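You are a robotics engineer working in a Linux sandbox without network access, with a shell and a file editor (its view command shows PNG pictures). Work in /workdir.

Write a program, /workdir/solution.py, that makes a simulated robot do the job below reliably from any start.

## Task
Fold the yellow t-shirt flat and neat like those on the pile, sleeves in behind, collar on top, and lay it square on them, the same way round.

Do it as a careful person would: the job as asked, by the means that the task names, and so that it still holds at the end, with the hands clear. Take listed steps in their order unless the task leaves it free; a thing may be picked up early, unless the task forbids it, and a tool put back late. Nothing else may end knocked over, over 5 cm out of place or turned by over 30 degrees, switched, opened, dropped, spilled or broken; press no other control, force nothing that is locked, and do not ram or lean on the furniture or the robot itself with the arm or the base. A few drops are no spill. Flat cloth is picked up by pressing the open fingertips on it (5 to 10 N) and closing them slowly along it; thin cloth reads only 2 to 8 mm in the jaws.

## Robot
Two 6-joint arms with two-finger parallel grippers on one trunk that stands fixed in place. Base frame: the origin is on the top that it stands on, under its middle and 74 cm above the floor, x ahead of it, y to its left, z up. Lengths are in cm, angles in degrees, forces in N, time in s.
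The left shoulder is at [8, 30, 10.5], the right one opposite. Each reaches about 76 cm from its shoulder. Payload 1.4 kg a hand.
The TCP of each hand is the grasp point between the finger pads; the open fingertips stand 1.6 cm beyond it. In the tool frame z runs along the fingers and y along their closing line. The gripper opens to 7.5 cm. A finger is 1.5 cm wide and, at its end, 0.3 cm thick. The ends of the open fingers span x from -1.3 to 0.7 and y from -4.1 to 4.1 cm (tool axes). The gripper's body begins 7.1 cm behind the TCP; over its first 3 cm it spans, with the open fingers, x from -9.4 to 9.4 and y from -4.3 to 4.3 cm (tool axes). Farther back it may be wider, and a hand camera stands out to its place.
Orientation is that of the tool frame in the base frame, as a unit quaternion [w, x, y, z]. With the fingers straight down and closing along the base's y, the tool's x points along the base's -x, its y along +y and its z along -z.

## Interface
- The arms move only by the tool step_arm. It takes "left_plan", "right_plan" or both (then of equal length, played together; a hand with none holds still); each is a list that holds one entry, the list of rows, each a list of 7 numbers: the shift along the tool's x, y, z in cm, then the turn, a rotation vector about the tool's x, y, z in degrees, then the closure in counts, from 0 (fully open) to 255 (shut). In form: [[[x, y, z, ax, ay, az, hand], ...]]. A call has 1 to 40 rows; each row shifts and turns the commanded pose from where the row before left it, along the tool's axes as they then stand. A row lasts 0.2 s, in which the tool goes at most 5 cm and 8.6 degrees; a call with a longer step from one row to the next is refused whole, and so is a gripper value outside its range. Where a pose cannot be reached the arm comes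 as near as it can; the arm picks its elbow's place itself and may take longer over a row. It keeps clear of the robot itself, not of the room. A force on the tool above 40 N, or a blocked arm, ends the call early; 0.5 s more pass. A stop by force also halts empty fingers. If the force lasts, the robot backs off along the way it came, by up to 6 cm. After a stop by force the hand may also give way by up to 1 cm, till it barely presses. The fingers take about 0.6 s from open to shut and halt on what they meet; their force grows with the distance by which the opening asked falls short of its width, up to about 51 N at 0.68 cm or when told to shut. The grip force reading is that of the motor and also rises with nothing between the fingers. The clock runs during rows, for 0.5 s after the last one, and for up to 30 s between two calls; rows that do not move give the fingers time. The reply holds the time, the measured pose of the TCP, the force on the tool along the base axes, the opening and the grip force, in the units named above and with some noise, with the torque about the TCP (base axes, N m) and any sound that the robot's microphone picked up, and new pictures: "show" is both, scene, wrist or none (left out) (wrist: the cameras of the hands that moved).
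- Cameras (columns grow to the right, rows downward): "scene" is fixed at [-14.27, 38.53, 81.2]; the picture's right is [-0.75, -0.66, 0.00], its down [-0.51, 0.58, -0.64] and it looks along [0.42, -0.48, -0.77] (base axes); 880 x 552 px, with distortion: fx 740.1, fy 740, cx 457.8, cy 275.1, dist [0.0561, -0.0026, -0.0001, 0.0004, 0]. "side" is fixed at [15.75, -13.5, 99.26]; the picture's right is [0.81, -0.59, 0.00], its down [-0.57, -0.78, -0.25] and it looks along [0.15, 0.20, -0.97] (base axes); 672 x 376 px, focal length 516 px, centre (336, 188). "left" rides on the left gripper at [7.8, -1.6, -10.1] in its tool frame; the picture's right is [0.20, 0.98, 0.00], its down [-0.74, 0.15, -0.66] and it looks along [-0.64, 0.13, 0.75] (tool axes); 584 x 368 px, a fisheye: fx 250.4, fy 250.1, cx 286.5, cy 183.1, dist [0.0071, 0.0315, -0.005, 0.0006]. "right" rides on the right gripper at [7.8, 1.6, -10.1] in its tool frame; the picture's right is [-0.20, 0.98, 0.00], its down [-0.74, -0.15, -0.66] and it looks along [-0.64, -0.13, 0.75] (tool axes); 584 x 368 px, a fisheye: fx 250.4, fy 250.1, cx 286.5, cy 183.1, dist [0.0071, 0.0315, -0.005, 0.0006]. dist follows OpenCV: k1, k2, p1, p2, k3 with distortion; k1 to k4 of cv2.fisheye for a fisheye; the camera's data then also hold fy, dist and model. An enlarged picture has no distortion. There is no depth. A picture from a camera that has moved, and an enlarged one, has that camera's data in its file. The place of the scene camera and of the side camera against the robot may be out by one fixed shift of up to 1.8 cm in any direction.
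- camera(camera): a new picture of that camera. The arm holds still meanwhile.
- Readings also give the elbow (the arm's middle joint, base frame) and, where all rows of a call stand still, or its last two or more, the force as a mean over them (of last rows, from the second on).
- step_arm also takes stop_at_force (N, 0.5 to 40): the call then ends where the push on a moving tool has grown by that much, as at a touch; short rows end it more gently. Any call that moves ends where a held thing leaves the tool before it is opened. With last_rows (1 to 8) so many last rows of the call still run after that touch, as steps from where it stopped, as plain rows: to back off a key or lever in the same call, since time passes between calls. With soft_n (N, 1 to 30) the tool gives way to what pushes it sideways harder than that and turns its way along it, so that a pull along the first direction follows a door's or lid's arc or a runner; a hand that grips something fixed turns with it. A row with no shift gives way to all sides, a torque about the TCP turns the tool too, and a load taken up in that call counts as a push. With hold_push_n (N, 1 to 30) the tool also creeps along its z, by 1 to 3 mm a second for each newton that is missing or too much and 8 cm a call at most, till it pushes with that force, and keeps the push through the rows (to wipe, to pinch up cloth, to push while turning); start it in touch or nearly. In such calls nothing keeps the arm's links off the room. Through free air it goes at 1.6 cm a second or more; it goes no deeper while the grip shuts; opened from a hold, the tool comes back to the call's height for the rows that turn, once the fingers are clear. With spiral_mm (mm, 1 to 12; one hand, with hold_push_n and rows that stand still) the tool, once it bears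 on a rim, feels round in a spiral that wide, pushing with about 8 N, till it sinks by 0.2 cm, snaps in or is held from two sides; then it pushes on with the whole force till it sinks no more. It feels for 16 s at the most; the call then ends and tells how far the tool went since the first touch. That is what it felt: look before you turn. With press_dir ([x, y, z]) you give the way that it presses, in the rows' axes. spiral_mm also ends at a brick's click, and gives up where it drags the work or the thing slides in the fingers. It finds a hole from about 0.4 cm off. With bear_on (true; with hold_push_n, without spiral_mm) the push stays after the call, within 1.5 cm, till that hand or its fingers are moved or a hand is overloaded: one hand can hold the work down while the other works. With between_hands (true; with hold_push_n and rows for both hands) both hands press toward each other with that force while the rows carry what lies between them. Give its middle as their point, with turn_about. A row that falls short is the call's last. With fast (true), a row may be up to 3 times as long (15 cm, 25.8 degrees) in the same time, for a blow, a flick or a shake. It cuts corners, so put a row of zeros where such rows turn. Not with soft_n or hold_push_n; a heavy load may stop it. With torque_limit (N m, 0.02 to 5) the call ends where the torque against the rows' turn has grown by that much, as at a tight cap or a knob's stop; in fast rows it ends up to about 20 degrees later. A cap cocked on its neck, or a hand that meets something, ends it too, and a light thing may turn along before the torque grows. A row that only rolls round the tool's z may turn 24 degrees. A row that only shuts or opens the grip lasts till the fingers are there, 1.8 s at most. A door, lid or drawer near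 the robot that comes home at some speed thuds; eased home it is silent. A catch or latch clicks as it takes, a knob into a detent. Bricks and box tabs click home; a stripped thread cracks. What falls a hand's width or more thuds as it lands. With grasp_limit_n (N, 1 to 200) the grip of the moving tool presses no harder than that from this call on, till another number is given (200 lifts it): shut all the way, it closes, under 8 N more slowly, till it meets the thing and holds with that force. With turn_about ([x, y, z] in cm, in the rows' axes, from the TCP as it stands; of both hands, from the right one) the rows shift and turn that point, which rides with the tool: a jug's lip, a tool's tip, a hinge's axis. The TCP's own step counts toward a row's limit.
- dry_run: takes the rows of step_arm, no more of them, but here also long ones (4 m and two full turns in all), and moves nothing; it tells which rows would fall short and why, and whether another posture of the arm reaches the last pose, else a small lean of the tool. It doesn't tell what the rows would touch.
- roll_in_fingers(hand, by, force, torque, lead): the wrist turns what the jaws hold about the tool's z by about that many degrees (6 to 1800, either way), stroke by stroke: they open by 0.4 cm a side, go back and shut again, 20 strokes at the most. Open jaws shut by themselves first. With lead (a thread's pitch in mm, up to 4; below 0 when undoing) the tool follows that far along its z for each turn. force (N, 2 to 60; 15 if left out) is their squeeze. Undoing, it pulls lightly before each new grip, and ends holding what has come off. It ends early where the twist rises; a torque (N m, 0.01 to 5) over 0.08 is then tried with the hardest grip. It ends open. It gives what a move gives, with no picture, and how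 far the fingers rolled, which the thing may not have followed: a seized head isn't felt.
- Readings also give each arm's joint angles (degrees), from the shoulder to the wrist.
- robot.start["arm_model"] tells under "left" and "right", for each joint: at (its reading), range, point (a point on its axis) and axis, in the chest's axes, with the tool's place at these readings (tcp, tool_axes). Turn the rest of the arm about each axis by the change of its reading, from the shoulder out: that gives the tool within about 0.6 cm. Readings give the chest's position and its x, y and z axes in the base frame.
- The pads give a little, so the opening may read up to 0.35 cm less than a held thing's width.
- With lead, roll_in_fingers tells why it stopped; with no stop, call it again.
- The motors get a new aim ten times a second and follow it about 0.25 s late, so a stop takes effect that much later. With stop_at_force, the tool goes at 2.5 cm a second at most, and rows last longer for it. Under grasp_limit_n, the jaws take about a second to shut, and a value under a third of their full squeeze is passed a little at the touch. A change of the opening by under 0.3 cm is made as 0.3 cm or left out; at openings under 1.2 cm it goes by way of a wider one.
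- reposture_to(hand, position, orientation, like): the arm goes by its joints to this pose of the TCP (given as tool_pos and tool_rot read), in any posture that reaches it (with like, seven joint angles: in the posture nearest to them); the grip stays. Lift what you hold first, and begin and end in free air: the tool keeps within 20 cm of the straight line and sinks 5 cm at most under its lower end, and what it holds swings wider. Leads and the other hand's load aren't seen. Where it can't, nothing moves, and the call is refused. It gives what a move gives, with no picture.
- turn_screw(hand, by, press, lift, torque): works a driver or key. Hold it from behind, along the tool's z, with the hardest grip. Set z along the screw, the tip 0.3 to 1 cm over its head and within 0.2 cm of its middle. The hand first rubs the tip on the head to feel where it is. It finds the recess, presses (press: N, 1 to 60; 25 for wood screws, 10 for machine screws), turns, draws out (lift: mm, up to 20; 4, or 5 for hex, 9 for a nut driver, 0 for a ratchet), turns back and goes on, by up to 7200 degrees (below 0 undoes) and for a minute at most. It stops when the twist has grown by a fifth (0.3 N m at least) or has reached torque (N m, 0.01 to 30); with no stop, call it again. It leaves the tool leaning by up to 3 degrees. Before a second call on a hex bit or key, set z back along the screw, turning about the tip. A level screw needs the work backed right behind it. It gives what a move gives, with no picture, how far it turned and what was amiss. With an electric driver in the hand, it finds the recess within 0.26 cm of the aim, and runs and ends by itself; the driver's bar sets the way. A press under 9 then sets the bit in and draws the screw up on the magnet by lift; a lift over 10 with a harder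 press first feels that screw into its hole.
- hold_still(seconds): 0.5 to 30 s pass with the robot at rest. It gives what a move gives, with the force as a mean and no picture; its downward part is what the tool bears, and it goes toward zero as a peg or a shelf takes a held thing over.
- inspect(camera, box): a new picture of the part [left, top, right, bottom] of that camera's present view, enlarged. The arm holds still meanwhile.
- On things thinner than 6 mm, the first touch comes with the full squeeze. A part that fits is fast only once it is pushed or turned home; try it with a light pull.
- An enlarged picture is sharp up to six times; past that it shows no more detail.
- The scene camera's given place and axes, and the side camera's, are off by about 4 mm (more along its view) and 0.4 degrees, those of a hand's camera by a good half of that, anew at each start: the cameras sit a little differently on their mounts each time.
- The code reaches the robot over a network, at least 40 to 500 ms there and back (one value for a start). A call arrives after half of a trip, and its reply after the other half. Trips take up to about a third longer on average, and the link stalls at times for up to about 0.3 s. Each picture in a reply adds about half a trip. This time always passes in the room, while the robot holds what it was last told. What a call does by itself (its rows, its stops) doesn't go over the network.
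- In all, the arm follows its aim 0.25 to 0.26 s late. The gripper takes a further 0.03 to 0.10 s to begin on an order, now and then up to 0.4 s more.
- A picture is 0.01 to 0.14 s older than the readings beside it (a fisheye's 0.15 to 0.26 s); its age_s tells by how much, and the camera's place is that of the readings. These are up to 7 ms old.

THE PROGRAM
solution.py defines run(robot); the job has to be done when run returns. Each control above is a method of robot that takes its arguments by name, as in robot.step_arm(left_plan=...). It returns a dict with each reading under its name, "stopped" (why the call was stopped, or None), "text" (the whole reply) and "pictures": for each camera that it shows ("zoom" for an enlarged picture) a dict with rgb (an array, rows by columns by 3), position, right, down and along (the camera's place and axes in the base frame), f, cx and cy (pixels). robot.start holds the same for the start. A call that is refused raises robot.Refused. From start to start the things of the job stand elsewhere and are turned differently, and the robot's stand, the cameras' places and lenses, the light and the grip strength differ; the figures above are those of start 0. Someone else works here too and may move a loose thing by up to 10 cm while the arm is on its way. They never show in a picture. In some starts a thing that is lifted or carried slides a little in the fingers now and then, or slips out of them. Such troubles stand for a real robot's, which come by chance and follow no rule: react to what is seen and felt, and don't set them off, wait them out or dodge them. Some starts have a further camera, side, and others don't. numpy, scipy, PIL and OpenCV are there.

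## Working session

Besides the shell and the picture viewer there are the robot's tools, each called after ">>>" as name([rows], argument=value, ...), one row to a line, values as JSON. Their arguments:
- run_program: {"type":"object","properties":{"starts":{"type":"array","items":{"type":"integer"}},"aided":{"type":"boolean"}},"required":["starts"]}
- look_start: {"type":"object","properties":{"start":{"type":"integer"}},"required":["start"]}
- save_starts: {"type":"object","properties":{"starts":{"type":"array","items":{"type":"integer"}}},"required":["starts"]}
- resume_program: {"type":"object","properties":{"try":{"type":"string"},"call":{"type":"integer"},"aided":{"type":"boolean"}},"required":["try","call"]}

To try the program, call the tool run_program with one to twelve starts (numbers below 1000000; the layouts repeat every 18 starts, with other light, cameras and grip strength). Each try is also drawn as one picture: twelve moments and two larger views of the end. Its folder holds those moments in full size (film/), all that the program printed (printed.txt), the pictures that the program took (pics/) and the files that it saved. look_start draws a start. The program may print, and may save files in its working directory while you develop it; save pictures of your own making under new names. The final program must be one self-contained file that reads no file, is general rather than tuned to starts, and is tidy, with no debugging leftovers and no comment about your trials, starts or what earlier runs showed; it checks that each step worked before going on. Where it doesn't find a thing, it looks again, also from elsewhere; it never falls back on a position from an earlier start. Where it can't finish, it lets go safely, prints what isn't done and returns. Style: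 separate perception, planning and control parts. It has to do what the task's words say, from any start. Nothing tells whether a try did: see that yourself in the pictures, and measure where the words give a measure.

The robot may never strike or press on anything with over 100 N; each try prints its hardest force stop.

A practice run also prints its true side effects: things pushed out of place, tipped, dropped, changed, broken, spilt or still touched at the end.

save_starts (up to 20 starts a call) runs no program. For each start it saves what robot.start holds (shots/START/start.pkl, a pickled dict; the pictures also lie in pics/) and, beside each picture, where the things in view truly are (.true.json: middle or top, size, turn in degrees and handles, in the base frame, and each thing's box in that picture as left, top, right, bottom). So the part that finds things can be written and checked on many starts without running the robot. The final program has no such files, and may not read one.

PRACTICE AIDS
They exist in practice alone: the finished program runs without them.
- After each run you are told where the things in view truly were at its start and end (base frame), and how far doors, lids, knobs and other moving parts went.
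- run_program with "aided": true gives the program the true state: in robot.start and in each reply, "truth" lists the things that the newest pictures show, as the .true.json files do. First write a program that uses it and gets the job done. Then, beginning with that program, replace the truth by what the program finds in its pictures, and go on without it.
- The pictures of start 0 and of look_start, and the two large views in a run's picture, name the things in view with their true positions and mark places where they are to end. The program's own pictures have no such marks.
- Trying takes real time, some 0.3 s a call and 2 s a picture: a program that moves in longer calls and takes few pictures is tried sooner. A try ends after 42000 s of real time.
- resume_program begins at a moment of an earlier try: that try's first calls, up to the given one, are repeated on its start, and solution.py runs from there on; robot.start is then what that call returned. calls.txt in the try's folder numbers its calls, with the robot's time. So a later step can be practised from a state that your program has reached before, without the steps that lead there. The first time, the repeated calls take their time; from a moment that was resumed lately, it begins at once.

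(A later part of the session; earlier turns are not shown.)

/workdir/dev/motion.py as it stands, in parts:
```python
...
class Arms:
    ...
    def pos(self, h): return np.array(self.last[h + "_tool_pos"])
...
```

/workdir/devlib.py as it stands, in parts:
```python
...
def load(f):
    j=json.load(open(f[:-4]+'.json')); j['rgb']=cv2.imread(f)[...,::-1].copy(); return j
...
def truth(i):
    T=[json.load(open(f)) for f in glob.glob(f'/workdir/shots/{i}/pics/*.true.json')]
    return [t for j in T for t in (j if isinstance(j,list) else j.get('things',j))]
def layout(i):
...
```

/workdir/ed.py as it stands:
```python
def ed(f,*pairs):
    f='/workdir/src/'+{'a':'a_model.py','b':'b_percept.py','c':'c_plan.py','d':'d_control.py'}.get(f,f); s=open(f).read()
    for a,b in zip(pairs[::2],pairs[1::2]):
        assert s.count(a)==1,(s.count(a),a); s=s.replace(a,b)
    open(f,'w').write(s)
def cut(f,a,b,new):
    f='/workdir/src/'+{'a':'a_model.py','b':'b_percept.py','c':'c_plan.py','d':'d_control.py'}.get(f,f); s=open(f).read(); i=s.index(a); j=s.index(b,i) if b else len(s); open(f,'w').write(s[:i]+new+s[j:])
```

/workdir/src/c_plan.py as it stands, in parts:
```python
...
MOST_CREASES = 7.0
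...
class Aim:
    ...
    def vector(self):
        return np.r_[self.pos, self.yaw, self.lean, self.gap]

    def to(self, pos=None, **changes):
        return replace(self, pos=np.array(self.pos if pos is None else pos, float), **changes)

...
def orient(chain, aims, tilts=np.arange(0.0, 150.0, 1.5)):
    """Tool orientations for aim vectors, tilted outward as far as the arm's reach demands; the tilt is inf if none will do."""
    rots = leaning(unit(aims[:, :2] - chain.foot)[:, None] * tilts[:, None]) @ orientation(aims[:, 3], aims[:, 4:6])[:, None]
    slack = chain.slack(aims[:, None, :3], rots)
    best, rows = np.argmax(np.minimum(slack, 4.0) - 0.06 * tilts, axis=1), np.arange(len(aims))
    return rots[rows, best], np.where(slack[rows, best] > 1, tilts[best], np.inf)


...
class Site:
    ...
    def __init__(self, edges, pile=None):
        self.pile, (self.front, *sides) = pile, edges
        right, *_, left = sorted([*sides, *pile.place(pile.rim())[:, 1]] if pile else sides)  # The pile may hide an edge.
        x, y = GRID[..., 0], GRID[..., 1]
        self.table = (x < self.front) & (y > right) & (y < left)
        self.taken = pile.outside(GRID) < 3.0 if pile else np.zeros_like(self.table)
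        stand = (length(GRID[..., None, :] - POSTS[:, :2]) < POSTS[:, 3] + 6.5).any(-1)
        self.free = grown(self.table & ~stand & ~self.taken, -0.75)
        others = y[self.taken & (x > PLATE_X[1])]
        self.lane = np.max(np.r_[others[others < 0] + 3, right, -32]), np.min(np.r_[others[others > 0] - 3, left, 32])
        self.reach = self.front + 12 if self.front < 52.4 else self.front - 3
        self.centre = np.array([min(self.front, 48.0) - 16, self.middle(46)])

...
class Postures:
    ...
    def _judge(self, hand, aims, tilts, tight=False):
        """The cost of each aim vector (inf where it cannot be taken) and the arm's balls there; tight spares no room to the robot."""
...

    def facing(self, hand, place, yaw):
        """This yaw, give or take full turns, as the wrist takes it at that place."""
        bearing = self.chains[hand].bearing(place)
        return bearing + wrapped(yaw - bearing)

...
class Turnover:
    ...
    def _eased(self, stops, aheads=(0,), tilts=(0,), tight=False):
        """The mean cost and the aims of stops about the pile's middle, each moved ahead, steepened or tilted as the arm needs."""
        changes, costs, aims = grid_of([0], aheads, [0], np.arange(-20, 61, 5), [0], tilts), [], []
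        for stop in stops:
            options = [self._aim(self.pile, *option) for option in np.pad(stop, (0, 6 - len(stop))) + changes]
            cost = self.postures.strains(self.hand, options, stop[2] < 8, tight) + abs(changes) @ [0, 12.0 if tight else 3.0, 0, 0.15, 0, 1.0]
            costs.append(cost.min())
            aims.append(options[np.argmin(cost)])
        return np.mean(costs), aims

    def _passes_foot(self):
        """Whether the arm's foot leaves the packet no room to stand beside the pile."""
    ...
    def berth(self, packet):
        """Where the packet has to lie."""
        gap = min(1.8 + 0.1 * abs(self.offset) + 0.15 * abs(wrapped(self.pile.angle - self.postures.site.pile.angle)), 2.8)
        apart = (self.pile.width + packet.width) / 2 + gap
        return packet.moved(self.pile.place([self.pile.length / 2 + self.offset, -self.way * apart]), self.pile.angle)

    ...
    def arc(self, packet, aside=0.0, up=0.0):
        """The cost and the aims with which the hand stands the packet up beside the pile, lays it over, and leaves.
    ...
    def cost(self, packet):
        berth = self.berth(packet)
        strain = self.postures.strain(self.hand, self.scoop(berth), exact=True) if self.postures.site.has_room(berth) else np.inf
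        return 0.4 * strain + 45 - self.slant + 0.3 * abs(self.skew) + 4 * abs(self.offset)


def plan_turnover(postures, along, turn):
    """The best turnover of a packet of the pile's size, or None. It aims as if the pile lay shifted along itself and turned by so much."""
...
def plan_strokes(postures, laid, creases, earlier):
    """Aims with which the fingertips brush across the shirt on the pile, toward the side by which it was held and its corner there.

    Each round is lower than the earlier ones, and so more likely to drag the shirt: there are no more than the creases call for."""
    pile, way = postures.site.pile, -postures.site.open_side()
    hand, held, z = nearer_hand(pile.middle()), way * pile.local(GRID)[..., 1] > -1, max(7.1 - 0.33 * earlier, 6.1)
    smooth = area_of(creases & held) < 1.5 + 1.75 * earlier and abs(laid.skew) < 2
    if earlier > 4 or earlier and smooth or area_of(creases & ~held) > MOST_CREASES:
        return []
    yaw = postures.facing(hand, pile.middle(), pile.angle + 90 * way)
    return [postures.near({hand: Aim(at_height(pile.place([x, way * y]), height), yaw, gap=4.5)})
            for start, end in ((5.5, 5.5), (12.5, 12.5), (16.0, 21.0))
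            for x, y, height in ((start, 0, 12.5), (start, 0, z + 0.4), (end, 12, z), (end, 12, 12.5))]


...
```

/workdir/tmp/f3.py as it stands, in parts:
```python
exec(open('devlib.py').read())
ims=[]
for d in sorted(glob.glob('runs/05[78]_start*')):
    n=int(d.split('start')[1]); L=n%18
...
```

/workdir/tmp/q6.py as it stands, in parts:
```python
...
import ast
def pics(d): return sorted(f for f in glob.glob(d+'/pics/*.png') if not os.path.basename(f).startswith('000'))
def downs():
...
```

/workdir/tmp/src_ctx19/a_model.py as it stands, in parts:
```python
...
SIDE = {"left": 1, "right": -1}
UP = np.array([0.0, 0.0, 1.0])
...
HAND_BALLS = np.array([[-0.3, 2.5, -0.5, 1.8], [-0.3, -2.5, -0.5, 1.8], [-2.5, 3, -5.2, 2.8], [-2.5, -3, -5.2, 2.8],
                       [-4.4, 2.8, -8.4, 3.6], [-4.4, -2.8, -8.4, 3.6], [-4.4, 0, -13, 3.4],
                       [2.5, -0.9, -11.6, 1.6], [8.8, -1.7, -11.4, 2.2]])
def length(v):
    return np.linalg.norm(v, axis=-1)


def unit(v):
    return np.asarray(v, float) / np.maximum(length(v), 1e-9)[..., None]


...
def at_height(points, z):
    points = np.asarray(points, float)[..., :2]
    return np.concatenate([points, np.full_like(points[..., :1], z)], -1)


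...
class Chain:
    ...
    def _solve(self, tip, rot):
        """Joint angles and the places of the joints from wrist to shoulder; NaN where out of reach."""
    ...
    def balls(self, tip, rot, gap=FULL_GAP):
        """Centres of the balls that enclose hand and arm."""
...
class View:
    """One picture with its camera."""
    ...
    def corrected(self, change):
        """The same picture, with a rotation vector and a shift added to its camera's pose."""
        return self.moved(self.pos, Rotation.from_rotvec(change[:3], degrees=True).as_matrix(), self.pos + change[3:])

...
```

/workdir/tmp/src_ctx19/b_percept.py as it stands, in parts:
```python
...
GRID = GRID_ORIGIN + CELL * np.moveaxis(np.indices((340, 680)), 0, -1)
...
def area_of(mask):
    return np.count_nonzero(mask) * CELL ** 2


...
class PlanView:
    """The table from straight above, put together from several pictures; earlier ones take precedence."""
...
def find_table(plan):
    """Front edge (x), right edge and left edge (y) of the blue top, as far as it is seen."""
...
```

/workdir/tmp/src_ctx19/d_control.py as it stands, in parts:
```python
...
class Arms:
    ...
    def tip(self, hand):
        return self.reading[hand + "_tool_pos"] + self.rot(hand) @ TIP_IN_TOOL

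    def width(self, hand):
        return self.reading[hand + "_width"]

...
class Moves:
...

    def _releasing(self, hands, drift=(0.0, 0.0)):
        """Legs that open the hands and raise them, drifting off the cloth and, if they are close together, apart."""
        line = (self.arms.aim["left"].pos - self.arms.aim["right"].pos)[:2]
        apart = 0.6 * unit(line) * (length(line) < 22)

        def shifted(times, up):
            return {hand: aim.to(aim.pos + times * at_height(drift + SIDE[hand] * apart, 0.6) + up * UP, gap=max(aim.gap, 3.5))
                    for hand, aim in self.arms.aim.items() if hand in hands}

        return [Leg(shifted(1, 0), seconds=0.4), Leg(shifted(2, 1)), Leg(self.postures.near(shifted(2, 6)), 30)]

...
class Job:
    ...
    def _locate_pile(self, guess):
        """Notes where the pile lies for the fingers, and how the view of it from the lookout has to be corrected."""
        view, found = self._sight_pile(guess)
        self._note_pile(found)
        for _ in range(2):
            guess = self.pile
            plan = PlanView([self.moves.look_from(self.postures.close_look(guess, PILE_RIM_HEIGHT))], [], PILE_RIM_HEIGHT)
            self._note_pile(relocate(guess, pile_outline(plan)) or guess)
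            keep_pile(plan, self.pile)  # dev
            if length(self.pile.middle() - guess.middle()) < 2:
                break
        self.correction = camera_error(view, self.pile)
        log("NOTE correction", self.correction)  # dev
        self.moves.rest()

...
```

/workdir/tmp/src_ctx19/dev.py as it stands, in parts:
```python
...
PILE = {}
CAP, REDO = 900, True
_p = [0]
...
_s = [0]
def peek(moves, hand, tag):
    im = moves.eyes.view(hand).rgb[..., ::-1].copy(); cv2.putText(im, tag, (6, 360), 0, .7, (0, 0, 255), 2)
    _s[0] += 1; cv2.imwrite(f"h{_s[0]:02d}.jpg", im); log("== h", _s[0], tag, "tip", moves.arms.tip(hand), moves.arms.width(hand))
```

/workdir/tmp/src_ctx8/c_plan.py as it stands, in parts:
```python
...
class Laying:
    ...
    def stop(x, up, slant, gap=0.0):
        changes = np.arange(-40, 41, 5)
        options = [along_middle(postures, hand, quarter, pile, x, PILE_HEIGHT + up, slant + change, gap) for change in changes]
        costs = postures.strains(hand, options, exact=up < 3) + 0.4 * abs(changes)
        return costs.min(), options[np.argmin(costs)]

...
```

View /workdir/tmp/a.jpg

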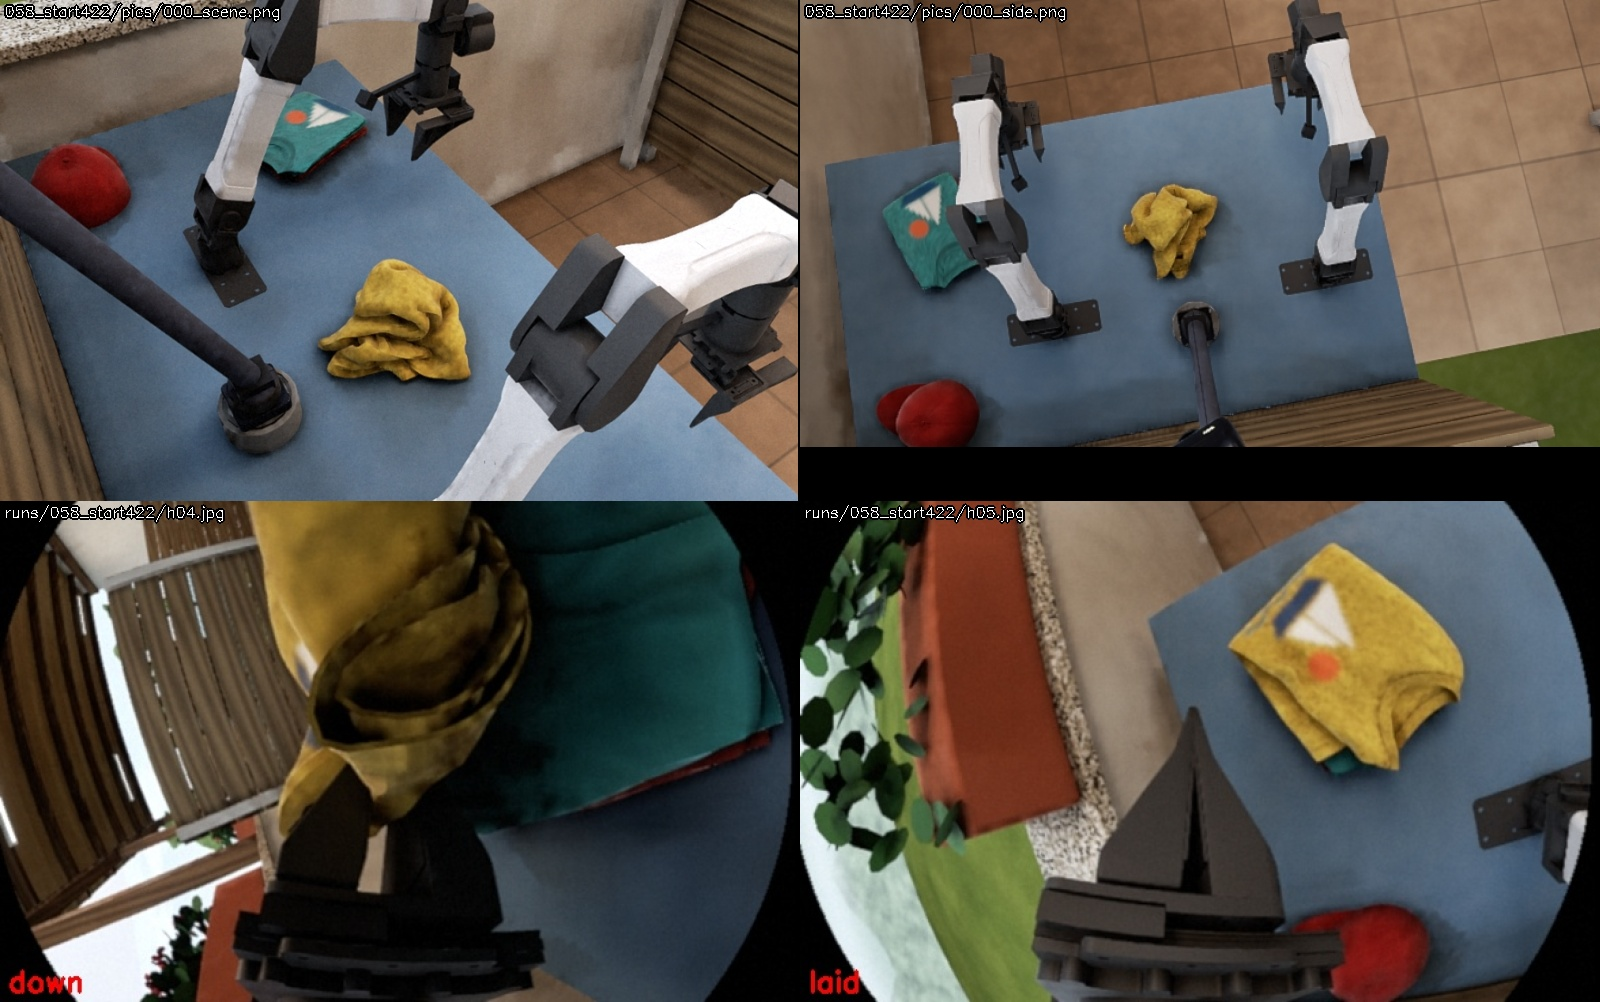

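```bash
cd /workdir && grep -h "NOTE turnover" runs/058_start422/log.txt; cat > tmp/f4.py <<'E'
exec(open('devlib.py').read())
log=lambda *a:None
for L in range(18):
    pile,site,P=layout(L)
    t=plan_turnover(P,0,0); ch=P.chains[t.hand]
    pk=replace(pile,length=22,width=18.4)
    c,rise,lay,leave=t.arc(t.berth(pk))
    e=json.load(open(f'tmp/edges{L}.json'))
    print('L',L,(t.roll,t.slant,t.skew,t.offset),'edges',e)
    for a in lay[1:]+leave:
        v=a.vector()[None]; r,tilt=orient(ch,v); b=ch.balls(v[:,:3],r)[0]
        out=(SIDE[t.hand]*b[:,1]+ch.radii)
        hand=len(HAND_BALLS)
        own=(length(b[:hand,None]-b[None,hand+2:])-ch.radii[:hand,None]-ch.radii[hand+2:])
        print('   ',v[0],'tilt',tilt,'max|y|',out.max().round(1),out.argmax(),'low',(b[4:,2]-ch.radii[4:]).min().round(1),'own',own.min().round(1),np.unravel_index(own.argmin(),own.shape)[0],np.unravel_index(own.argmin(),own.shape)[1]+hand+2,'q',(ch._solve(v[0,:3],r[0])[0]+ch.zero).round(0))
E
python tmp/f4.py
```

```text
NOTE turnover (1, 45, 30, np.float64(0.0))
L 0 (1, 45, 0, np.float64(0.0)) edges [50.5, -34.5, 78.0]
    [ 23.5  54.3   6.1  -3.   -1.  -20.    0. ] tilt [1.5] max|y| 68.3 10 low 6.3 own 3.2 6 11 q [-54.  27.  85.  84.  79. -59.]
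    [ 23.5  55.8   6.7  -3.   -0.8 -15.    3. ] tilt [0.] max|y| 68.7 10 low 6.3 own 3.2 6 11 q [-54.  27.  83.  83.  82. -58.]
    [23.9 63.3  6.9 -3.  -0.3 -5.   3. ] tilt [0.] max|y| 73.3 10 low 6.3 own 3.2 6 11 q [-58.  33.  71.  80.  88. -61.]
    [23.9 63.3 13.  -3.   0.3  5.   3. ] tilt [0.] max|y| 70.0 10 low 6.3 own 3.2 6 11 q [-55.  25.  70.  81.  93. -58.]
L 1 (1, 40, 30, np.float64(0.0)) edges [49.5, -44.75, 76.25]
    [ 29.1  40.1   6.1  24.6  41.9 -48.8   0. ] tilt [0.] max|y| 62.7 10 low 5.4 own 2.0 6 11 q [-58.  22. 114.  75.  30. -51.]
    [ 28.1  41.5   6.7  24.6  41.9 -48.8   3. ] tilt [0.] max|y| 64.3 11 low 6.0 own 2.0 6 11 q [-61.  24. 111.  81.  32. -56.]
    [ 22.8  48.4   6.9  19.7  37.7 -36.1   3. ] tilt [1.5] max|y| 68.6 10 low 6.3 own 2.5 6 11 q [-72.  21. 104.  84.  44. -66.]
    [ 22.8  48.4  13.   13.8  33.4 -18.7   3. ] tilt [0.] max|y| 64.3 10 low 6.3 own 2.7 6 11 q [-68.   2. 103.  81.  52. -56.]
L 2 (1, 45, -10, np.float64(4.5)) edges [44.75, -39.75, 80.25]
    [ 22.2  58.9   6.1 -11.9 -11.8  -7.8   0. ] tilt [0.] max|y| 68.7 10 low 6.3 own 3.2 6 11 q [-52.  30.  80.  83.  94. -63.]
    [ 22.8  60.4   6.7 -11.9 -11.8  -7.8   3. ] tilt [3.] max|y| 69.4 10 low 6.3 own 3.2 6 11 q [-52.  31.  78.  82.  95. -64.]
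    [ 25.5  67.5   6.9 -11.   -9.8   1.9   3. ] tilt [1.5] max|y| 74.1 10 low 6.3 own 3.2 6 11 q [-54.  42.  59.  82.  99. -64.]
    [ 25.5  67.5  13.  -10.1  -8.   11.6   3. ] tilt [0.] max|y| 71.5 10 low 6.3 own 3.2 6 11 q [-52.  34.  58.  83. 103. -63.]
L 3 (1, 45, 20, np.float64(0.0)) edges [44.5, -39.75, 60.5]
    [ 24.3  55.8   6.1  33.4  38.2 -29.6   0. ] tilt [0.] max|y| 75.5 10 low 6.3 own 2.5 6 11 q [-74.  34.  85.  84.  46. -50.]
    [ 23.2  56.9   6.7  32.3  35.8 -25.5   3. ] tilt [0.] max|y| 75.7 10 low 6.3 own 2.6 6 11 q [-75.  31.  84.  83.  49. -49.]
    [ 17.5  62.5   6.9  30.4  31.1 -17.2   3. ] tilt [1.5] max|y| 78.8 10 low 6.3 own 2.8 6 11 q [-82.  33.  76.  84.  57. -56.]
    [17.5 62.5 13.  27.7 24.4 -4.5  3. ] tilt [0.] max|y| 75.3 10 low 6.3 own 3.0 6 11 q [-78.  21.  75.  83.  65. -51.]
L 4 (1, 45, 0, np.float64(3.0)) edges [49.75, -44.5, 74.75]
    [ 30.4  44.6   6.1 -29.   -9.7 -17.5   0. ] tilt [1.5] max|y| 54.5 10 low 6.3 own 3.2 6 11 q [-30.  24.  90.  83.  80. -61.]
    [ 31.2  45.9   6.7 -29.   -7.3 -13.1   3. ] tilt [0.] max|y| 54.7 10 low 6.3 own 3.2 6 11 q [-30.  24.  88.  82.  82. -60.]
    [ 34.8  52.4   6.9 -29.   -4.8  -8.7   3. ] tilt [1.5] max|y| 60.0 10 low 6.3 own 3.2 6 11 q [-34.  33.  72.  83.  86. -64.]
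    [ 34.8  52.4  13.  -29.    2.4   4.4   3. ] tilt [0.] max|y| 56.6 8 low 6.3 own 3.2 6 11 q [-31.  21.  75.  80.  92. -60.]
L 5 (1, 45, -10, np.float64(7.5)) edges [45.0, -39.75, 79.75]
    [ 17.5  59.6   6.1  -9.3 -12.1 -13.3   0. ] tilt [3.] max|y| 70.8 10 low 6.3 own 3.2 6 11 q [-60.  28.  84.  82.  94. -68.]
    [ 17.9  61.1   6.7  -8.9 -11.3  -8.4   3. ] tilt [0.] max|y| 71.6 10 low 6.3 own 3.2 6 11 q [-59.  29.  80.  83.  95. -68.]
    [20.3 68.3  6.9 -8.  -9.9  1.4  3. ] tilt [0.] max|y| 76.1 10 low 6.3 own 3.2 6 11 q [-60.  38.  65.  81.  99. -68.]
    [20.3 68.3 13.  -7.1 -8.6 11.2  3. ] tilt [0.] max|y| 73.0 10 low 6.3 own 3.2 6 11 q [-59.  29.  67.  79. 103. -66.]
L 6 (1, 45, 20, np.float64(0.0)) edges [51.0, -35.75, 84.5]
    [ 21.7  54.2   6.1  28.3  33.9 -27.9   0. ] tilt [0.] max|y| 73.5 10 low 6.3 own 2.7 6 11 q [-75.  27.  92.  83.  51. -55.]
    [ 20.6  55.5   6.7  28.3  33.9 -27.9   3. ] tilt [3.] max|y| 74.1 10 low 6.3 own 2.7 6 11 q [-78.  27.  90.  84.  51. -58.]
    [ 15.4  61.5   6.9  25.5  27.8 -15.    3. ] tilt [0.] max|y| 77.3 10 low 6.3 own 2.9 6 11 q [-83.  29.  81.  83.  61. -61.]
    [15.4 61.5 13.  22.8 22.2 -1.7  3. ] tilt [0.] max|y| 73.0 10 low 6.3 own 3.1 6 11 q [-80.  15.  83.  80.  68. -57.]
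L 7 (1, 45, 0, np.float64(19.5)) edges [44.75, -39.5, 79.75]
    [ 15.   54.3   6.1 -25.   -8.5 -18.1   0. ] tilt [0.] max|y| 66.8 10 low 6.3 own 3.2 6 11 q [-61.  18.  98.  84.  89. -87.]
    [ 15.6  55.7   6.7 -25.   -8.5 -18.1   3. ] tilt [3.] max|y| 67.4 10 low 6.3 own 3.2 6 11 q [-61.  18.  96.  83.  89. -86.]
    [ 18.8  62.5   6.9 -25.   -4.2  -9.1   3. ] tilt [0.] max|y| 72.4 10 low 6.3 own 3.2 6 11 q [-62.  28.  80.  82.  89. -87.]
    [ 18.8  62.5  13.  -25.    0.    0.    3. ] tilt [0.] max|y| 69.6 10 low 6.3 own 3.2 6 11 q [-62.  17.  80.  83.  90. -87.]
L 8 (1, 45, 30, np.float64(0.0)) edges [50.25, -44.5, 74.75]
    [ 28.7  53.4   6.1  38.6  52.5 -37.2   0. ] tilt [1.5] max|y| 74.1 10 low 5.5 own 1.9 6 11 q [-72.  38.  89.  83.  30. -52.]
    [ 27.3  54.5   6.7  36.9  50.  -33.5   3. ] tilt [0.] max|y| 74.8 10 low 6.3 own 2.1 6 11 q [-73.  36.  88.  84.  34. -51.]
    [ 20.6  59.9   6.9  32.1  43.1 -22.    3. ] tilt [1.5] max|y| 77.4 10 low 6.3 own 2.5 6 11 q [-82.  33.  82.  84.  45. -59.]
    [ 20.6  59.9  13.   27.8  36.9 -10.    3. ] tilt [0.] max|y| 74.3 10 low 6.3 own 2.7 6 11 q [-79.  20.  82.  82.  52. -53.]
L 9 (-1, 45, 10, np.float64(-16.5)) edges [54.75, -77.0, 39.5]
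    [  8.3 -58.9   6.1   6.8 -11.9  18.8   0. ] tilt [3.] max|y| 72.3 10 low 6.3 own 3.2 6 11 q [-73.  23.  92.  83.  96. -79.]
    [  8.7 -60.4   6.7   6.3 -11.4  13.9   3. ] tilt [0.] max|y| 73.3 10 low 6.3 own 3.2 6 11 q [-73.  25.  89.  84.  97. -79.]
    [ 10.6 -67.8   6.9   5.4 -10.4   4.1   3. ] tilt [0.] max|y| 77.9 10 low 6.3 own 3.2 6 11 q [-73.  32.  74.  80.  99. -78.]
    [ 10.6 -67.8  13.    4.6  -9.5  -5.8   3. ] tilt [0.] max|y| 74.9 10 low 6.3 own 3.2 6 11 q [-72.  22.  75.  80. 101. -77.]
L 10 (1, 45, 10, np.float64(0.0)) edges [44.75, -49.5, 69.25]
    [ 24.3  47.8   6.1   6.2  12.4 -34.    0. ] tilt [1.5] max|y| 66.5 10 low 6.3 own 2.9 6 11 q [-57.  22.  96.  84.  61. -57.]
    [ 24.   49.3   6.7   5.7  12.  -29.1   3. ] tilt [0.] max|y| 67.0 10 low 6.3 own 3.0 6 11 q [-57.  22.  94.  84.  65. -56.]
    [ 22.3  56.7   6.9   4.8  11.2 -19.2   3. ] tilt [0.] max|y| 71.9 10 low 6.3 own 3.1 6 11 q [-63.  26.  83.  83.  71. -60.]
    [22.3 56.7 13.   3.4 10.3 -4.4  3. ] tilt [0.] max|y| 67.1 10 low 6.3 own 3.2 6 11 q [-59.  13.  85.  81.  79. -55.]
L 11 (1, 35, 20, np.float64(0.0)) edges [44.75, -49.5, 66.25]
    [ 26.3  37.2   6.1  12.6  25.  -56.7   0. ] tilt [9.] max|y| 61.0 11 low 6.0 own 2.2 6 11 q [-54.  21. 116.  84.  37. -68.]
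    [ 25.7  38.7   6.7  11.5  24.2 -52.    3. ] tilt [6.] max|y| 61.3 11 low 6.3 own 2.4 6 11 q [-56.  18. 113.  84.  41. -64.]
    [ 22.9  46.1   6.9   8.3  22.3 -37.9   3. ] tilt [3.] max|y| 65.9 10 low 6.3 own 2.7 6 11 q [-63.  17. 104.  84.  53. -65.]
    [ 22.9  46.1  13.    4.6  20.7 -18.8   3. ] tilt [0.] max|y| 61.0 10 low 6.3 own 2.9 6 11 q [-57.   0. 102.  83.  62. -54.]
L 12 (1, 45, -10, np.float64(0.0)) edges [45.5, -40.75, 80.75]
    [ 16.3  60.1   6.1   8.1  -8.4 -11.3   0. ] tilt [0.] max|y| 73.0 10 low 6.3 own 3.2 6 11 q [-64.  29.  82.  83.  92. -55.]
    [ 16.3  61.6   6.7   8.1  -8.4 -11.3   3. ] tilt [1.5] max|y| 74.1 10 low 6.3 own 3.2 6 11 q [-65.  31.  78.  84.  93. -56.]
    [16.4 69.2  6.9  9.  -9.9 -1.6  3. ] tilt [1.5] max|y| 79.0 10 low 6.3 own 3.2 6 11 q [-66.  40.  62.  82.  99. -57.]
    [ 16.4  69.2  13.   10.3 -12.3  13.1   3. ] tilt [0.] max|y| 74.8 10 low 6.3 own 3.1 6 11 q [-63.  28.  68.  77. 107. -54.]
L 13 (1, 30, 30, np.float64(0.0)) edges [49.75, -44.5, 75.0]
    [ 29.1  38.4   6.1  45.3  62.7 -51.9   0. ] tilt [0.] max|y| 62.7 11 low 0.7 own 1.2 6 11 q [-63.  32. 123.  80.  15. -60.]
    [ 27.8  39.5   6.7  41.3  57.  -45.2   3. ] tilt [0.] max|y| 61.8 11 low 4.1 own 1.6 6 11 q [-65.  20. 124.  72.  22. -49.]
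    [ 21.2  45.1   6.9  37.6  51.8 -38.1   3. ] tilt [9.] max|y| 66.1 11 low 6.3 own 2.1 6 11 q [-82.  20. 118.  86.  34. -74.]
    [ 21.2  45.1  13.   28.2  38.7 -14.8   3. ] tilt [0.] max|y| 60.8 10 low 6.3 own 2.6 6 11 q [-72.  -9. 115.  77.  49. -45.]
L 14 (1, 45, 10, np.float64(0.0)) edges [49.5, -34.5, 65.25]
    [ 20.1  52.7   6.1  15.7  16.9 -26.6   0. ] tilt [0.] max|y| 70.8 10 low 6.3 own 3.0 6 11 q [-68.  23.  93.  83.  65. -57.]
    [ 19.5  54.1   6.7  15.7  16.9 -26.6   3. ] tilt [3.] max|y| 71.6 10 low 6.3 own 3.0 6 11 q [-70.  23.  91.  83.  65. -59.]
    [ 16.5  61.1   6.9  14.8  14.4 -17.    3. ] tilt [1.5] max|y| 76.3 10 low 6.3 own 3.1 6 11 q [-75.  29.  79.  84.  72. -63.]
    [16.5 61.1 13.  13.4 10.9 -2.6  3. ] tilt [0.] max|y| 72.1 10 low 6.3 own 3.2 6 11 q [-72.  17.  80.  83.  79. -58.]
L 15 (1, 45, 10, np.float64(0.0)) edges [44.75, -39.5, 78.0]
    [ 23.3  51.1   6.1  12.2  15.9 -32.5   0. ] tilt [3.] max|y| 69.8 10 low 6.3 own 2.9 6 11 q [-63.  25.  92.  84.  61. -57.]
    [ 22.8  52.5   6.7  11.7  15.  -27.7   3. ] tilt [1.5] max|y| 70.2 10 low 6.3 own 3.0 6 11 q [-63.  24.  90.  84.  64. -56.]
    [ 20.3  59.7   6.9  10.8  13.2 -18.    3. ] tilt [1.5] max|y| 74.8 10 low 6.3 own 3.1 6 11 q [-69.  29.  79.  83.  71. -60.]
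    [20.3 59.7 13.   9.4 10.7 -3.3  3. ] tilt [0.] max|y| 70.5 10 low 6.3 own 3.2 6 11 q [-65.  17.  80.  82.  79. -55.]
L 16 (1, 45, 30, np.float64(0.0)) edges [49.5, -44.75, 75.25]
    [ 28.6  40.3   6.1  10.9  30.3 -52.1   0. ] tilt [0.] max|y| 63.2 11 low 6.3 own 2.2 6 11 q [-54.  25. 107.  83.  37. -61.]
    [ 27.9  41.8   6.7   9.2  29.8 -47.6   3. ] tilt [0.] max|y| 63.8 10 low 6.3 own 2.3 6 11 q [-56.  23. 105.  83.  41. -61.]
    [ 24.2  49.7   6.9   4.7  28.9 -34.2   3. ] tilt [1.5] max|y| 68.7 10 low 6.3 own 2.6 6 11 q [-66.  21.  98.  83.  50. -70.]
    [ 24.2  49.7  13.    0.4  28.9 -20.7   3. ] tilt [0.] max|y| 65.1 10 low 6.3 own 2.8 6 11 q [-63.   7.  96.  83.  55. -65.]
L 17 (1, 45, 30, np.float64(0.0)) edges [44.75, -31.5, 79.75]
    [ 23.7  57.2   6.1  36.2  48.2 -28.9   0. ] tilt [3.] max|y| 76.2 10 low 6.3 own 2.2 6 11 q [-79.  35.  87.  83.  38. -57.]
    [ 22.4  58.3   6.7  34.7  45.8 -25.1   3. ] tilt [1.5] max|y| 76.7 10 low 6.3 own 2.4 6 11 q [-80.  33.  85.  84.  41. -57.]
    [ 15.5  63.6   6.9  30.2  39.2 -13.4   3. ] tilt [1.5] max|y| 78.8 10 low 6.3 own 2.7 6 11 q [-89.  32.  79.  83.  51. -64.]
    [15.5 63.6 13.  26.  33.2 -1.2  3. ] tilt [0.] max|y| 75.3 10 low 6.3 own 2.8 6 11 q [-86.  19.  80.  80.  57. -59.]
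```

```bash
cd /workdir && cat > tmp/f5.py <<'E'
exec(open('devlib.py').read())
import re
for d in sorted(glob.glob('runs/05[78]_start*')):
    n=int(d.split('start')[1]); L=n%18
    txt=open(d+'/log.txt').read()
    i=txt.index('NOTE correction'); corr=np.array(re.findall(r'-?\d+\.\d*',txt[i:txt.index('\n',i)]),float)
    head=txt[:i]; ks=re.findall(r'picture (\d+) (\w+) t=None\n(?:.*truth.*\n)*== s\d+ pile \d',head)
    k=int(ks[-1][0])
    fs=sorted(f for f in glob.glob(d+'/pics/*.png') if '/000_' not in f)
    v=View(load(fs[k-1])).corrected(corr)
    plan=PlanView([v],[],0.0)
    print(n,L,os.path.basename(fs[k-1]),np.round(find_table(plan),1),json.load(open(f'tmp/edges{L}.json')))
E
python tmp/f5.py; for d in runs/0[3-5]*_start*; do n=${d##*start}; n=${n%%_*}; if [ $((n%18)) = 8 ]; then echo $d; grep -A2 "NOTE slide" $d/log.txt | cut -c1-150; fi; done
```

```text
400 4 011_left.png [51.8 17.  70.5] [49.75, -44.5, 74.75]
401 5 011_left.png [45.2 36.5 84. ] [45.0, -39.75, 79.75]
402 6 013_left.png [50.  31.8 84.8] [51.0, -35.75, 84.5]
403 7 011_left.png [36.5 13.5 81.5] [44.75, -39.5, 79.75]
404 8 011_left.png [52.5 28.5 79.8] [50.25, -44.5, 74.75]
405 9 011_right.png [ 35.8 -81.2 -38.8] [54.75, -77.0, 39.5]
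406 10 011_left.png [45.5 25.  72.5] [44.75, -49.5, 69.25]
407 11 014_left.png [46.  9. 65.] [44.75, -49.5, 66.25]
408 12 011_left.png [47.5 17.8 82.8] [45.5, -40.75, 80.75]
409 13 011_left.png [49.  16.5 76.2] [49.75, -44.5, 75.0]
410 14 011_left.png [50.8 32.2 84.8] [49.5, -34.5, 65.25]
411 15 011_left.png [48.5 29.5 80. ] [44.75, -39.5, 78.0]
405 9 011_right.png [ 35.8 -80.8 -37.5] [54.75, -77.0, 39.5]
406 10 011_left.png [45.2 25.  72.5] [44.75, -49.5, 69.25]
412 16 011_left.png [56.  12.8 76. ] [49.5, -44.75, 75.25]
413 17 014_left.png [46.  34.5 84.8] [44.75, -31.5, 79.75]
414 0 011_left.png [53.8 32.8 84.8] [50.5, -34.5, 78.0]
415 1 011_left.png [50.8 18.2 72. ] [49.5, -44.75, 76.25]
416 2 011_left.png [47.2 31.  81.5] [44.75, -39.75, 80.25]
417 3 011_left.png [46.5 35.  82.5] [44.5, -39.75, 60.5]
421 7 011_left.png [45.5 36.5 83.2] [44.75, -39.5, 79.75]
422 8 011_left.png [52.5 29.  79.8] [50.25, -44.5, 74.75]
425 11 014_left.png [47.  10.2 64. ] [44.75, -49.5, 66.25]
427 13 011_left.png [50. 17. 77.] [49.75, -44.5, 75.0]
runs/031_start44
runs/046_start98
runs/047_start116
NOTE slide 0.0
t=259.8 rows 11 sim 4.1 real 55  the left forearm leant on something, up to 8 N
    left aim [22.1 64.  13.  23.8 22.2 -1.3  3. ] err [-0.1 -0.3 -0.8] w 2.98 F [-0.1, 0.5, -0.5]
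runs/057_start404
NOTE slide 0.009882655685385822
t=831.9 rows 11 sim 4.9 real 91  the left forearm leant on something, up to 19 N stops so far: 1
    left aim [20.7 62.9 13.  26.9 35.1 -5.6  3. ] err [ 0.1 -0.4 -0.6] w 3.04 F [-0.2, 1.5, 0.5]
runs/058_start422
NOTE slide 0.3589753503525849
t=227.7 rows 11 sim 3.3 real 57 stopped in row 10 (left hand): the arm was blocked; the commanded pose is now the measured one the left forearm leant 
    left aim [20.9 62.5 13.  27.  35.1 -5.6  3. ] err [ 2.1 -3.6 -7. ] w 3.01 F [-0.4, -3.0, -0.5]
```

```bash
cd /workdir && cat > tmp/e.py <<'E'
from ed import *
ed('c','''        x, y = GRID[..., 0], GRID[..., 1]
        self.table = (x < self.front)''','''        x, y = GRID[..., 0], GRID[..., 1]
        self.sides = {"left": left, "right": right}
        self.table = (x < self.front)''',
'''    def facing(self, hand, place, yaw):''','''    def overreach(self, hand, aims):
        """How far the arm reaches, at each of these aims, out over the table's side edge, where there may be a wall."""
        balls = self._judge(hand, np.array([aim.vector() for aim in aims]), np.zeros(1))[1]
        return np.nan_to_num(SIDE[hand] * (balls[..., 1] - self.site.sides[hand]) + self.chains[hand].radii - 1.5).max(1, initial=0.0)

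    def facing(self, hand, place, yaw):''',
'''            costs.append(cost.min())
            aims.append(options[np.argmin(cost)])
''','''            costs.append(cost.min())
            if stop[1] > self.pile.width / 2:
                cost += self.postures.overreach(self.hand, options)
            aims.append(options[np.argmin(cost)])
''',
"area_of(creases & ~held) > MOST_CREASES:","area_of(creases & ~held) > 1.5 * MOST_CREASES:")
ed('d','''    def _releasing(self, hands, drift=(0.0, 0.0)):
        """Legs that open the hands and raise them, drifting off the cloth and, if they are close together, apart."""
        line = (self.arms.aim["left"].pos - self.arms.aim["right"].pos)[:2]
        apart = 0.6 * unit(line) * (length(line) < 22)

        def shifted(times, up):
            return {hand: aim.to(aim.pos + times * at_height(drift + SIDE[hand] * apart, 0.6) + up * UP, gap=max(aim.gap, 3.5))
                    for hand, aim in self.arms.aim.items() if hand in hands}
''','''    def _way_clear(self, hand):
        """A small step away from the arm's foot, for a hand that was stopped near it, or else from the other hand if that is close."""
        out = self.arms.aim[hand].pos[:2] - self.arms.chains[hand].foot
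        if hand in self.arms.astray and length(out) < 17:
            return unit(out)
        line = SIDE[hand] * (self.arms.aim["left"].pos - self.arms.aim["right"].pos)[:2]
        return 0.6 * unit(line) * (length(line) < 22)

    def _releasing(self, hands, drift=(0.0, 0.0)):
        """Legs that open the hands and raise them, drifting off the cloth."""
        def shifted(times, up):
            return {hand: aim.to(aim.pos + times * at_height(drift + self._way_clear(hand), 0.6) + up * UP, gap=max(aim.gap, 3.5))
                    for hand, aim in self.arms.aim.items() if hand in hands}
''')
E
PYTHONPATH=. python tmp/e.py; sed -i 's/for L in range(18):/for L in (0,3,8,10,17):/; s/t.arc(t.berth(pk))/t.arc(t.berth(pk),2.6*t.way)/' tmp/f4.py; python tmp/f4.py
```

```text
L 0 (1, 45, 0, np.float64(0.0)) edges [50.5, -34.5, 78.0]
    [ 23.6  56.9   6.1  -3.   -0.8 -15.    0. ] tilt [0.] max|y| 69.8 10 low 6.3 own 3.2 6 11 q [-55.  29.  80.  83.  82. -59.]
    [ 23.7  58.4   6.7  -3.   -0.8 -15.    3. ] tilt [3.] max|y| 70.6 10 low 6.3 own 3.2 6 11 q [-56.  29.  79.  82.  82. -60.]
    [24.1 65.9  6.9 -3.  -0.3 -5.   3. ] tilt [1.5] max|y| 75.6 10 low 6.3 own 3.2 6 11 q [-59.  38.  64.  82.  88. -62.]
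    [24.1 65.9 13.  -3.   0.3  5.   3. ] tilt [1.5] max|y| 72.3 10 low 6.3 own 3.2 6 11 q [-57.  29.  64.  82.  93. -60.]
L 3 (1, 45, 20, np.float64(0.0)) edges [44.5, -39.75, 60.5]
    [ 23.2  58.1   6.1  32.3  35.8 -25.5   0. ] tilt [0.] max|y| 76.9 10 low 6.3 own 2.6 6 11 q [-75.  34.  81.  84.  50. -50.]
    [ 22.1  59.2   6.7  31.4  33.4 -21.4   3. ] tilt [0.] max|y| 77.0 10 low 6.3 own 2.7 6 11 q [-76.  32.  81.  82.  53. -50.]
    [16.4 64.9  6.9 25.  18.1  8.5  3. ] tilt [0.] max|y| 73.1 10 low 6.3 own 3.1 6 11 q [-76.  14.  98.  55.  75. -50.]
    [16.4 64.9 13.  22.3 12.3 21.6  3. ] tilt [0.] max|y| 68.6 4 low 6.3 own 3.2 6 11 q [-71.   2. 100.  53.  86. -48.]
L 8 (1, 45, 30, np.float64(0.0)) edges [50.25, -44.5, 74.75]
    [ 27.7  55.8   6.1  36.9  50.  -33.5   0. ] tilt [1.5] max|y| 76.0 10 low 6.3 own 2.1 6 11 q [-73.  38.  85.  83.  33. -52.]
    [ 26.4  56.9   6.7  35.2  47.6 -29.8   3. ] tilt [0.] max|y| 76.5 10 low 6.3 own 2.2 6 11 q [-75.  36.  83.  84.  37. -51.]
    [ 19.7  62.3   6.9  27.8  36.9 -10.    3. ] tilt [0.] max|y| 76.8 10 low 6.3 own 2.7 6 11 q [-81.  26.  87.  73.  52. -55.]
    [19.7 62.3 13.  26.4 35.  -6.   3. ] tilt [0.] max|y| 75.5 10 low 6.3 own 2.8 6 11 q [-80.  21.  78.  81.  54. -54.]
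L 10 (1, 45, 10, np.float64(0.0)) edges [44.75, -49.5, 69.25]
    [ 24.2  50.4   6.1   5.7  12.  -29.1   0. ] tilt [0.] max|y| 68.1 10 low 6.3 own 3.0 6 11 q [-58.  24.  92.  84.  65. -57.]
    [ 23.8  51.9   6.7   5.7  12.  -29.1   3. ] tilt [3.] max|y| 69.1 10 low 6.3 own 3.0 6 11 q [-60.  24.  90.  84.  65. -59.]
    [22.1 59.3  6.9  3.9 10.6 -9.4  3. ] tilt [0.] max|y| 71.4 10 low 6.3 own 3.2 6 11 q [-63.  22.  87.  75.  76. -59.]
    [22.1 59.3 13.   3.4 10.3 -4.4  3. ] tilt [0.] max|y| 69.8 10 low 6.3 own 3.2 6 11 q [-61.  18.  78.  83.  79. -58.]
L 17 (1, 45, 30, np.float64(0.0)) edges [44.75, -31.5, 79.75]
    [ 22.8  59.7   6.1  34.7  45.8 -25.1   0. ] tilt [1.5] max|y| 78.0 10 low 6.3 own 2.4 6 11 q [-80.  37.  81.  84.  41. -56.]
    [ 21.4  60.7   6.7  33.1  43.5 -21.3   3. ] tilt [1.5] max|y| 78.1 10 low 6.3 own 2.5 6 11 q [-82.  34.  81.  83.  44. -57.]
    [14.6 66.1  6.9 28.8 37.1 -9.4  3. ] tilt [0.] max|y| 80.4 10 low 6.3 own 2.7 6 11 q [-89.  35.  73.  82.  53. -64.]
    [14.6 66.1 13.  26.  33.2 -1.2  3. ] tilt [0.] max|y| 77.7 10 low 6.3 own 2.8 6 11 q [-87.  25.  71.  83.  57. -61.]
```

```bash
cd /workdir && cat > tmp/e.py <<'E'
from ed import *
ed('c',"cost += self.postures.overreach(self.hand, options)","cost += np.minimum(self.postures.overreach(self.hand, options), 5)")
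ed('dev.py',"CAP, REDO = 900, True","CAP, REDO = 90000, True","def peek(moves, hand, tag):\n","def peek(moves, hand, tag):\n    return log('== h', 0, tag, 'tip', moves.arms.tip(hand), moves.arms.width(hand))\n")
E
PYTHONPATH=. python tmp/e.py; python tmp/f4.py | grep -A4 "^L [38] "; cat build.py; python build.py && (timeout 500 python fake.py 8 heap,up,first,strip,pack,piled | tail -5)
```

```text
L 3 (1, 45, 20, np.float64(0.0)) edges [44.5, -39.75, 60.5]
    [ 23.2  58.1   6.1  32.3  35.8 -25.5   0. ] tilt [0.] max|y| 76.9 10 low 6.3 own 2.6 6 11 q [-75.  34.  81.  84.  50. -50.]
    [ 22.1  59.2   6.7  31.4  33.4 -21.4   3. ] tilt [0.] max|y| 77.0 10 low 6.3 own 2.7 6 11 q [-76.  32.  81.  82.  53. -50.]
    [ 16.4  64.9   6.9  29.5  28.8 -13.    3. ] tilt [1.5] max|y| 79.9 10 low 6.3 own 2.9 6 11 q [-83.  34.  73.  82.  60. -57.]
    [16.4 64.9 13.  22.3 12.3 21.6  3. ] tilt [0.] max|y| 68.6 4 low 6.3 own 3.2 6 11 q [-71.   2. 100.  53.  86. -48.]
L 8 (1, 45, 30, np.float64(0.0)) edges [50.25, -44.5, 74.75]
    [ 27.7  55.8   6.1  36.9  50.  -33.5   0. ] tilt [1.5] max|y| 76.0 10 low 6.3 own 2.1 6 11 q [-73.  38.  85.  83.  33. -52.]
    [ 26.4  56.9   6.7  35.2  47.6 -29.8   3. ] tilt [0.] max|y| 76.5 10 low 6.3 own 2.2 6 11 q [-75.  36.  83.  84.  37. -51.]
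    [ 19.7  62.3   6.9  27.8  36.9 -10.    3. ] tilt [0.] max|y| 76.8 10 low 6.3 own 2.7 6 11 q [-81.  26.  87.  73.  52. -55.]
    [19.7 62.3 13.  26.4 35.  -6.   3. ] tilt [0.] max|y| 75.5 10 low 6.3 own 2.8 6 11 q [-80.  21.  78.  81.  54. -54.]
import glob,sys
src=''.join(open(f).read()+'\n' for f in sorted(glob.glob('/workdir/src/[a-d]_*.py')))
if 'final' in sys.argv:
    src=''.join(l for l in src.splitlines(True) if not l.rstrip().endswith('# dev')).rstrip()+'\n'
else:
    src+=open('/workdir/src/dev.py').read()
    for a in sys.argv[1:]: src+=open(a).read()
open('/workdir/solution.py','w').write(src)
shove right [ 28. -16.  -0.] [ 28. -10.  -0.] -26
t 68.6 right WALL 60.1
shove left [34. 13. -1.] [38. 23. -1.] 97
shove left [40. 24. -1.] [39. 30. -1.] 45
shove left [37. 28. -1.] [37. 31. -1.] 0
```

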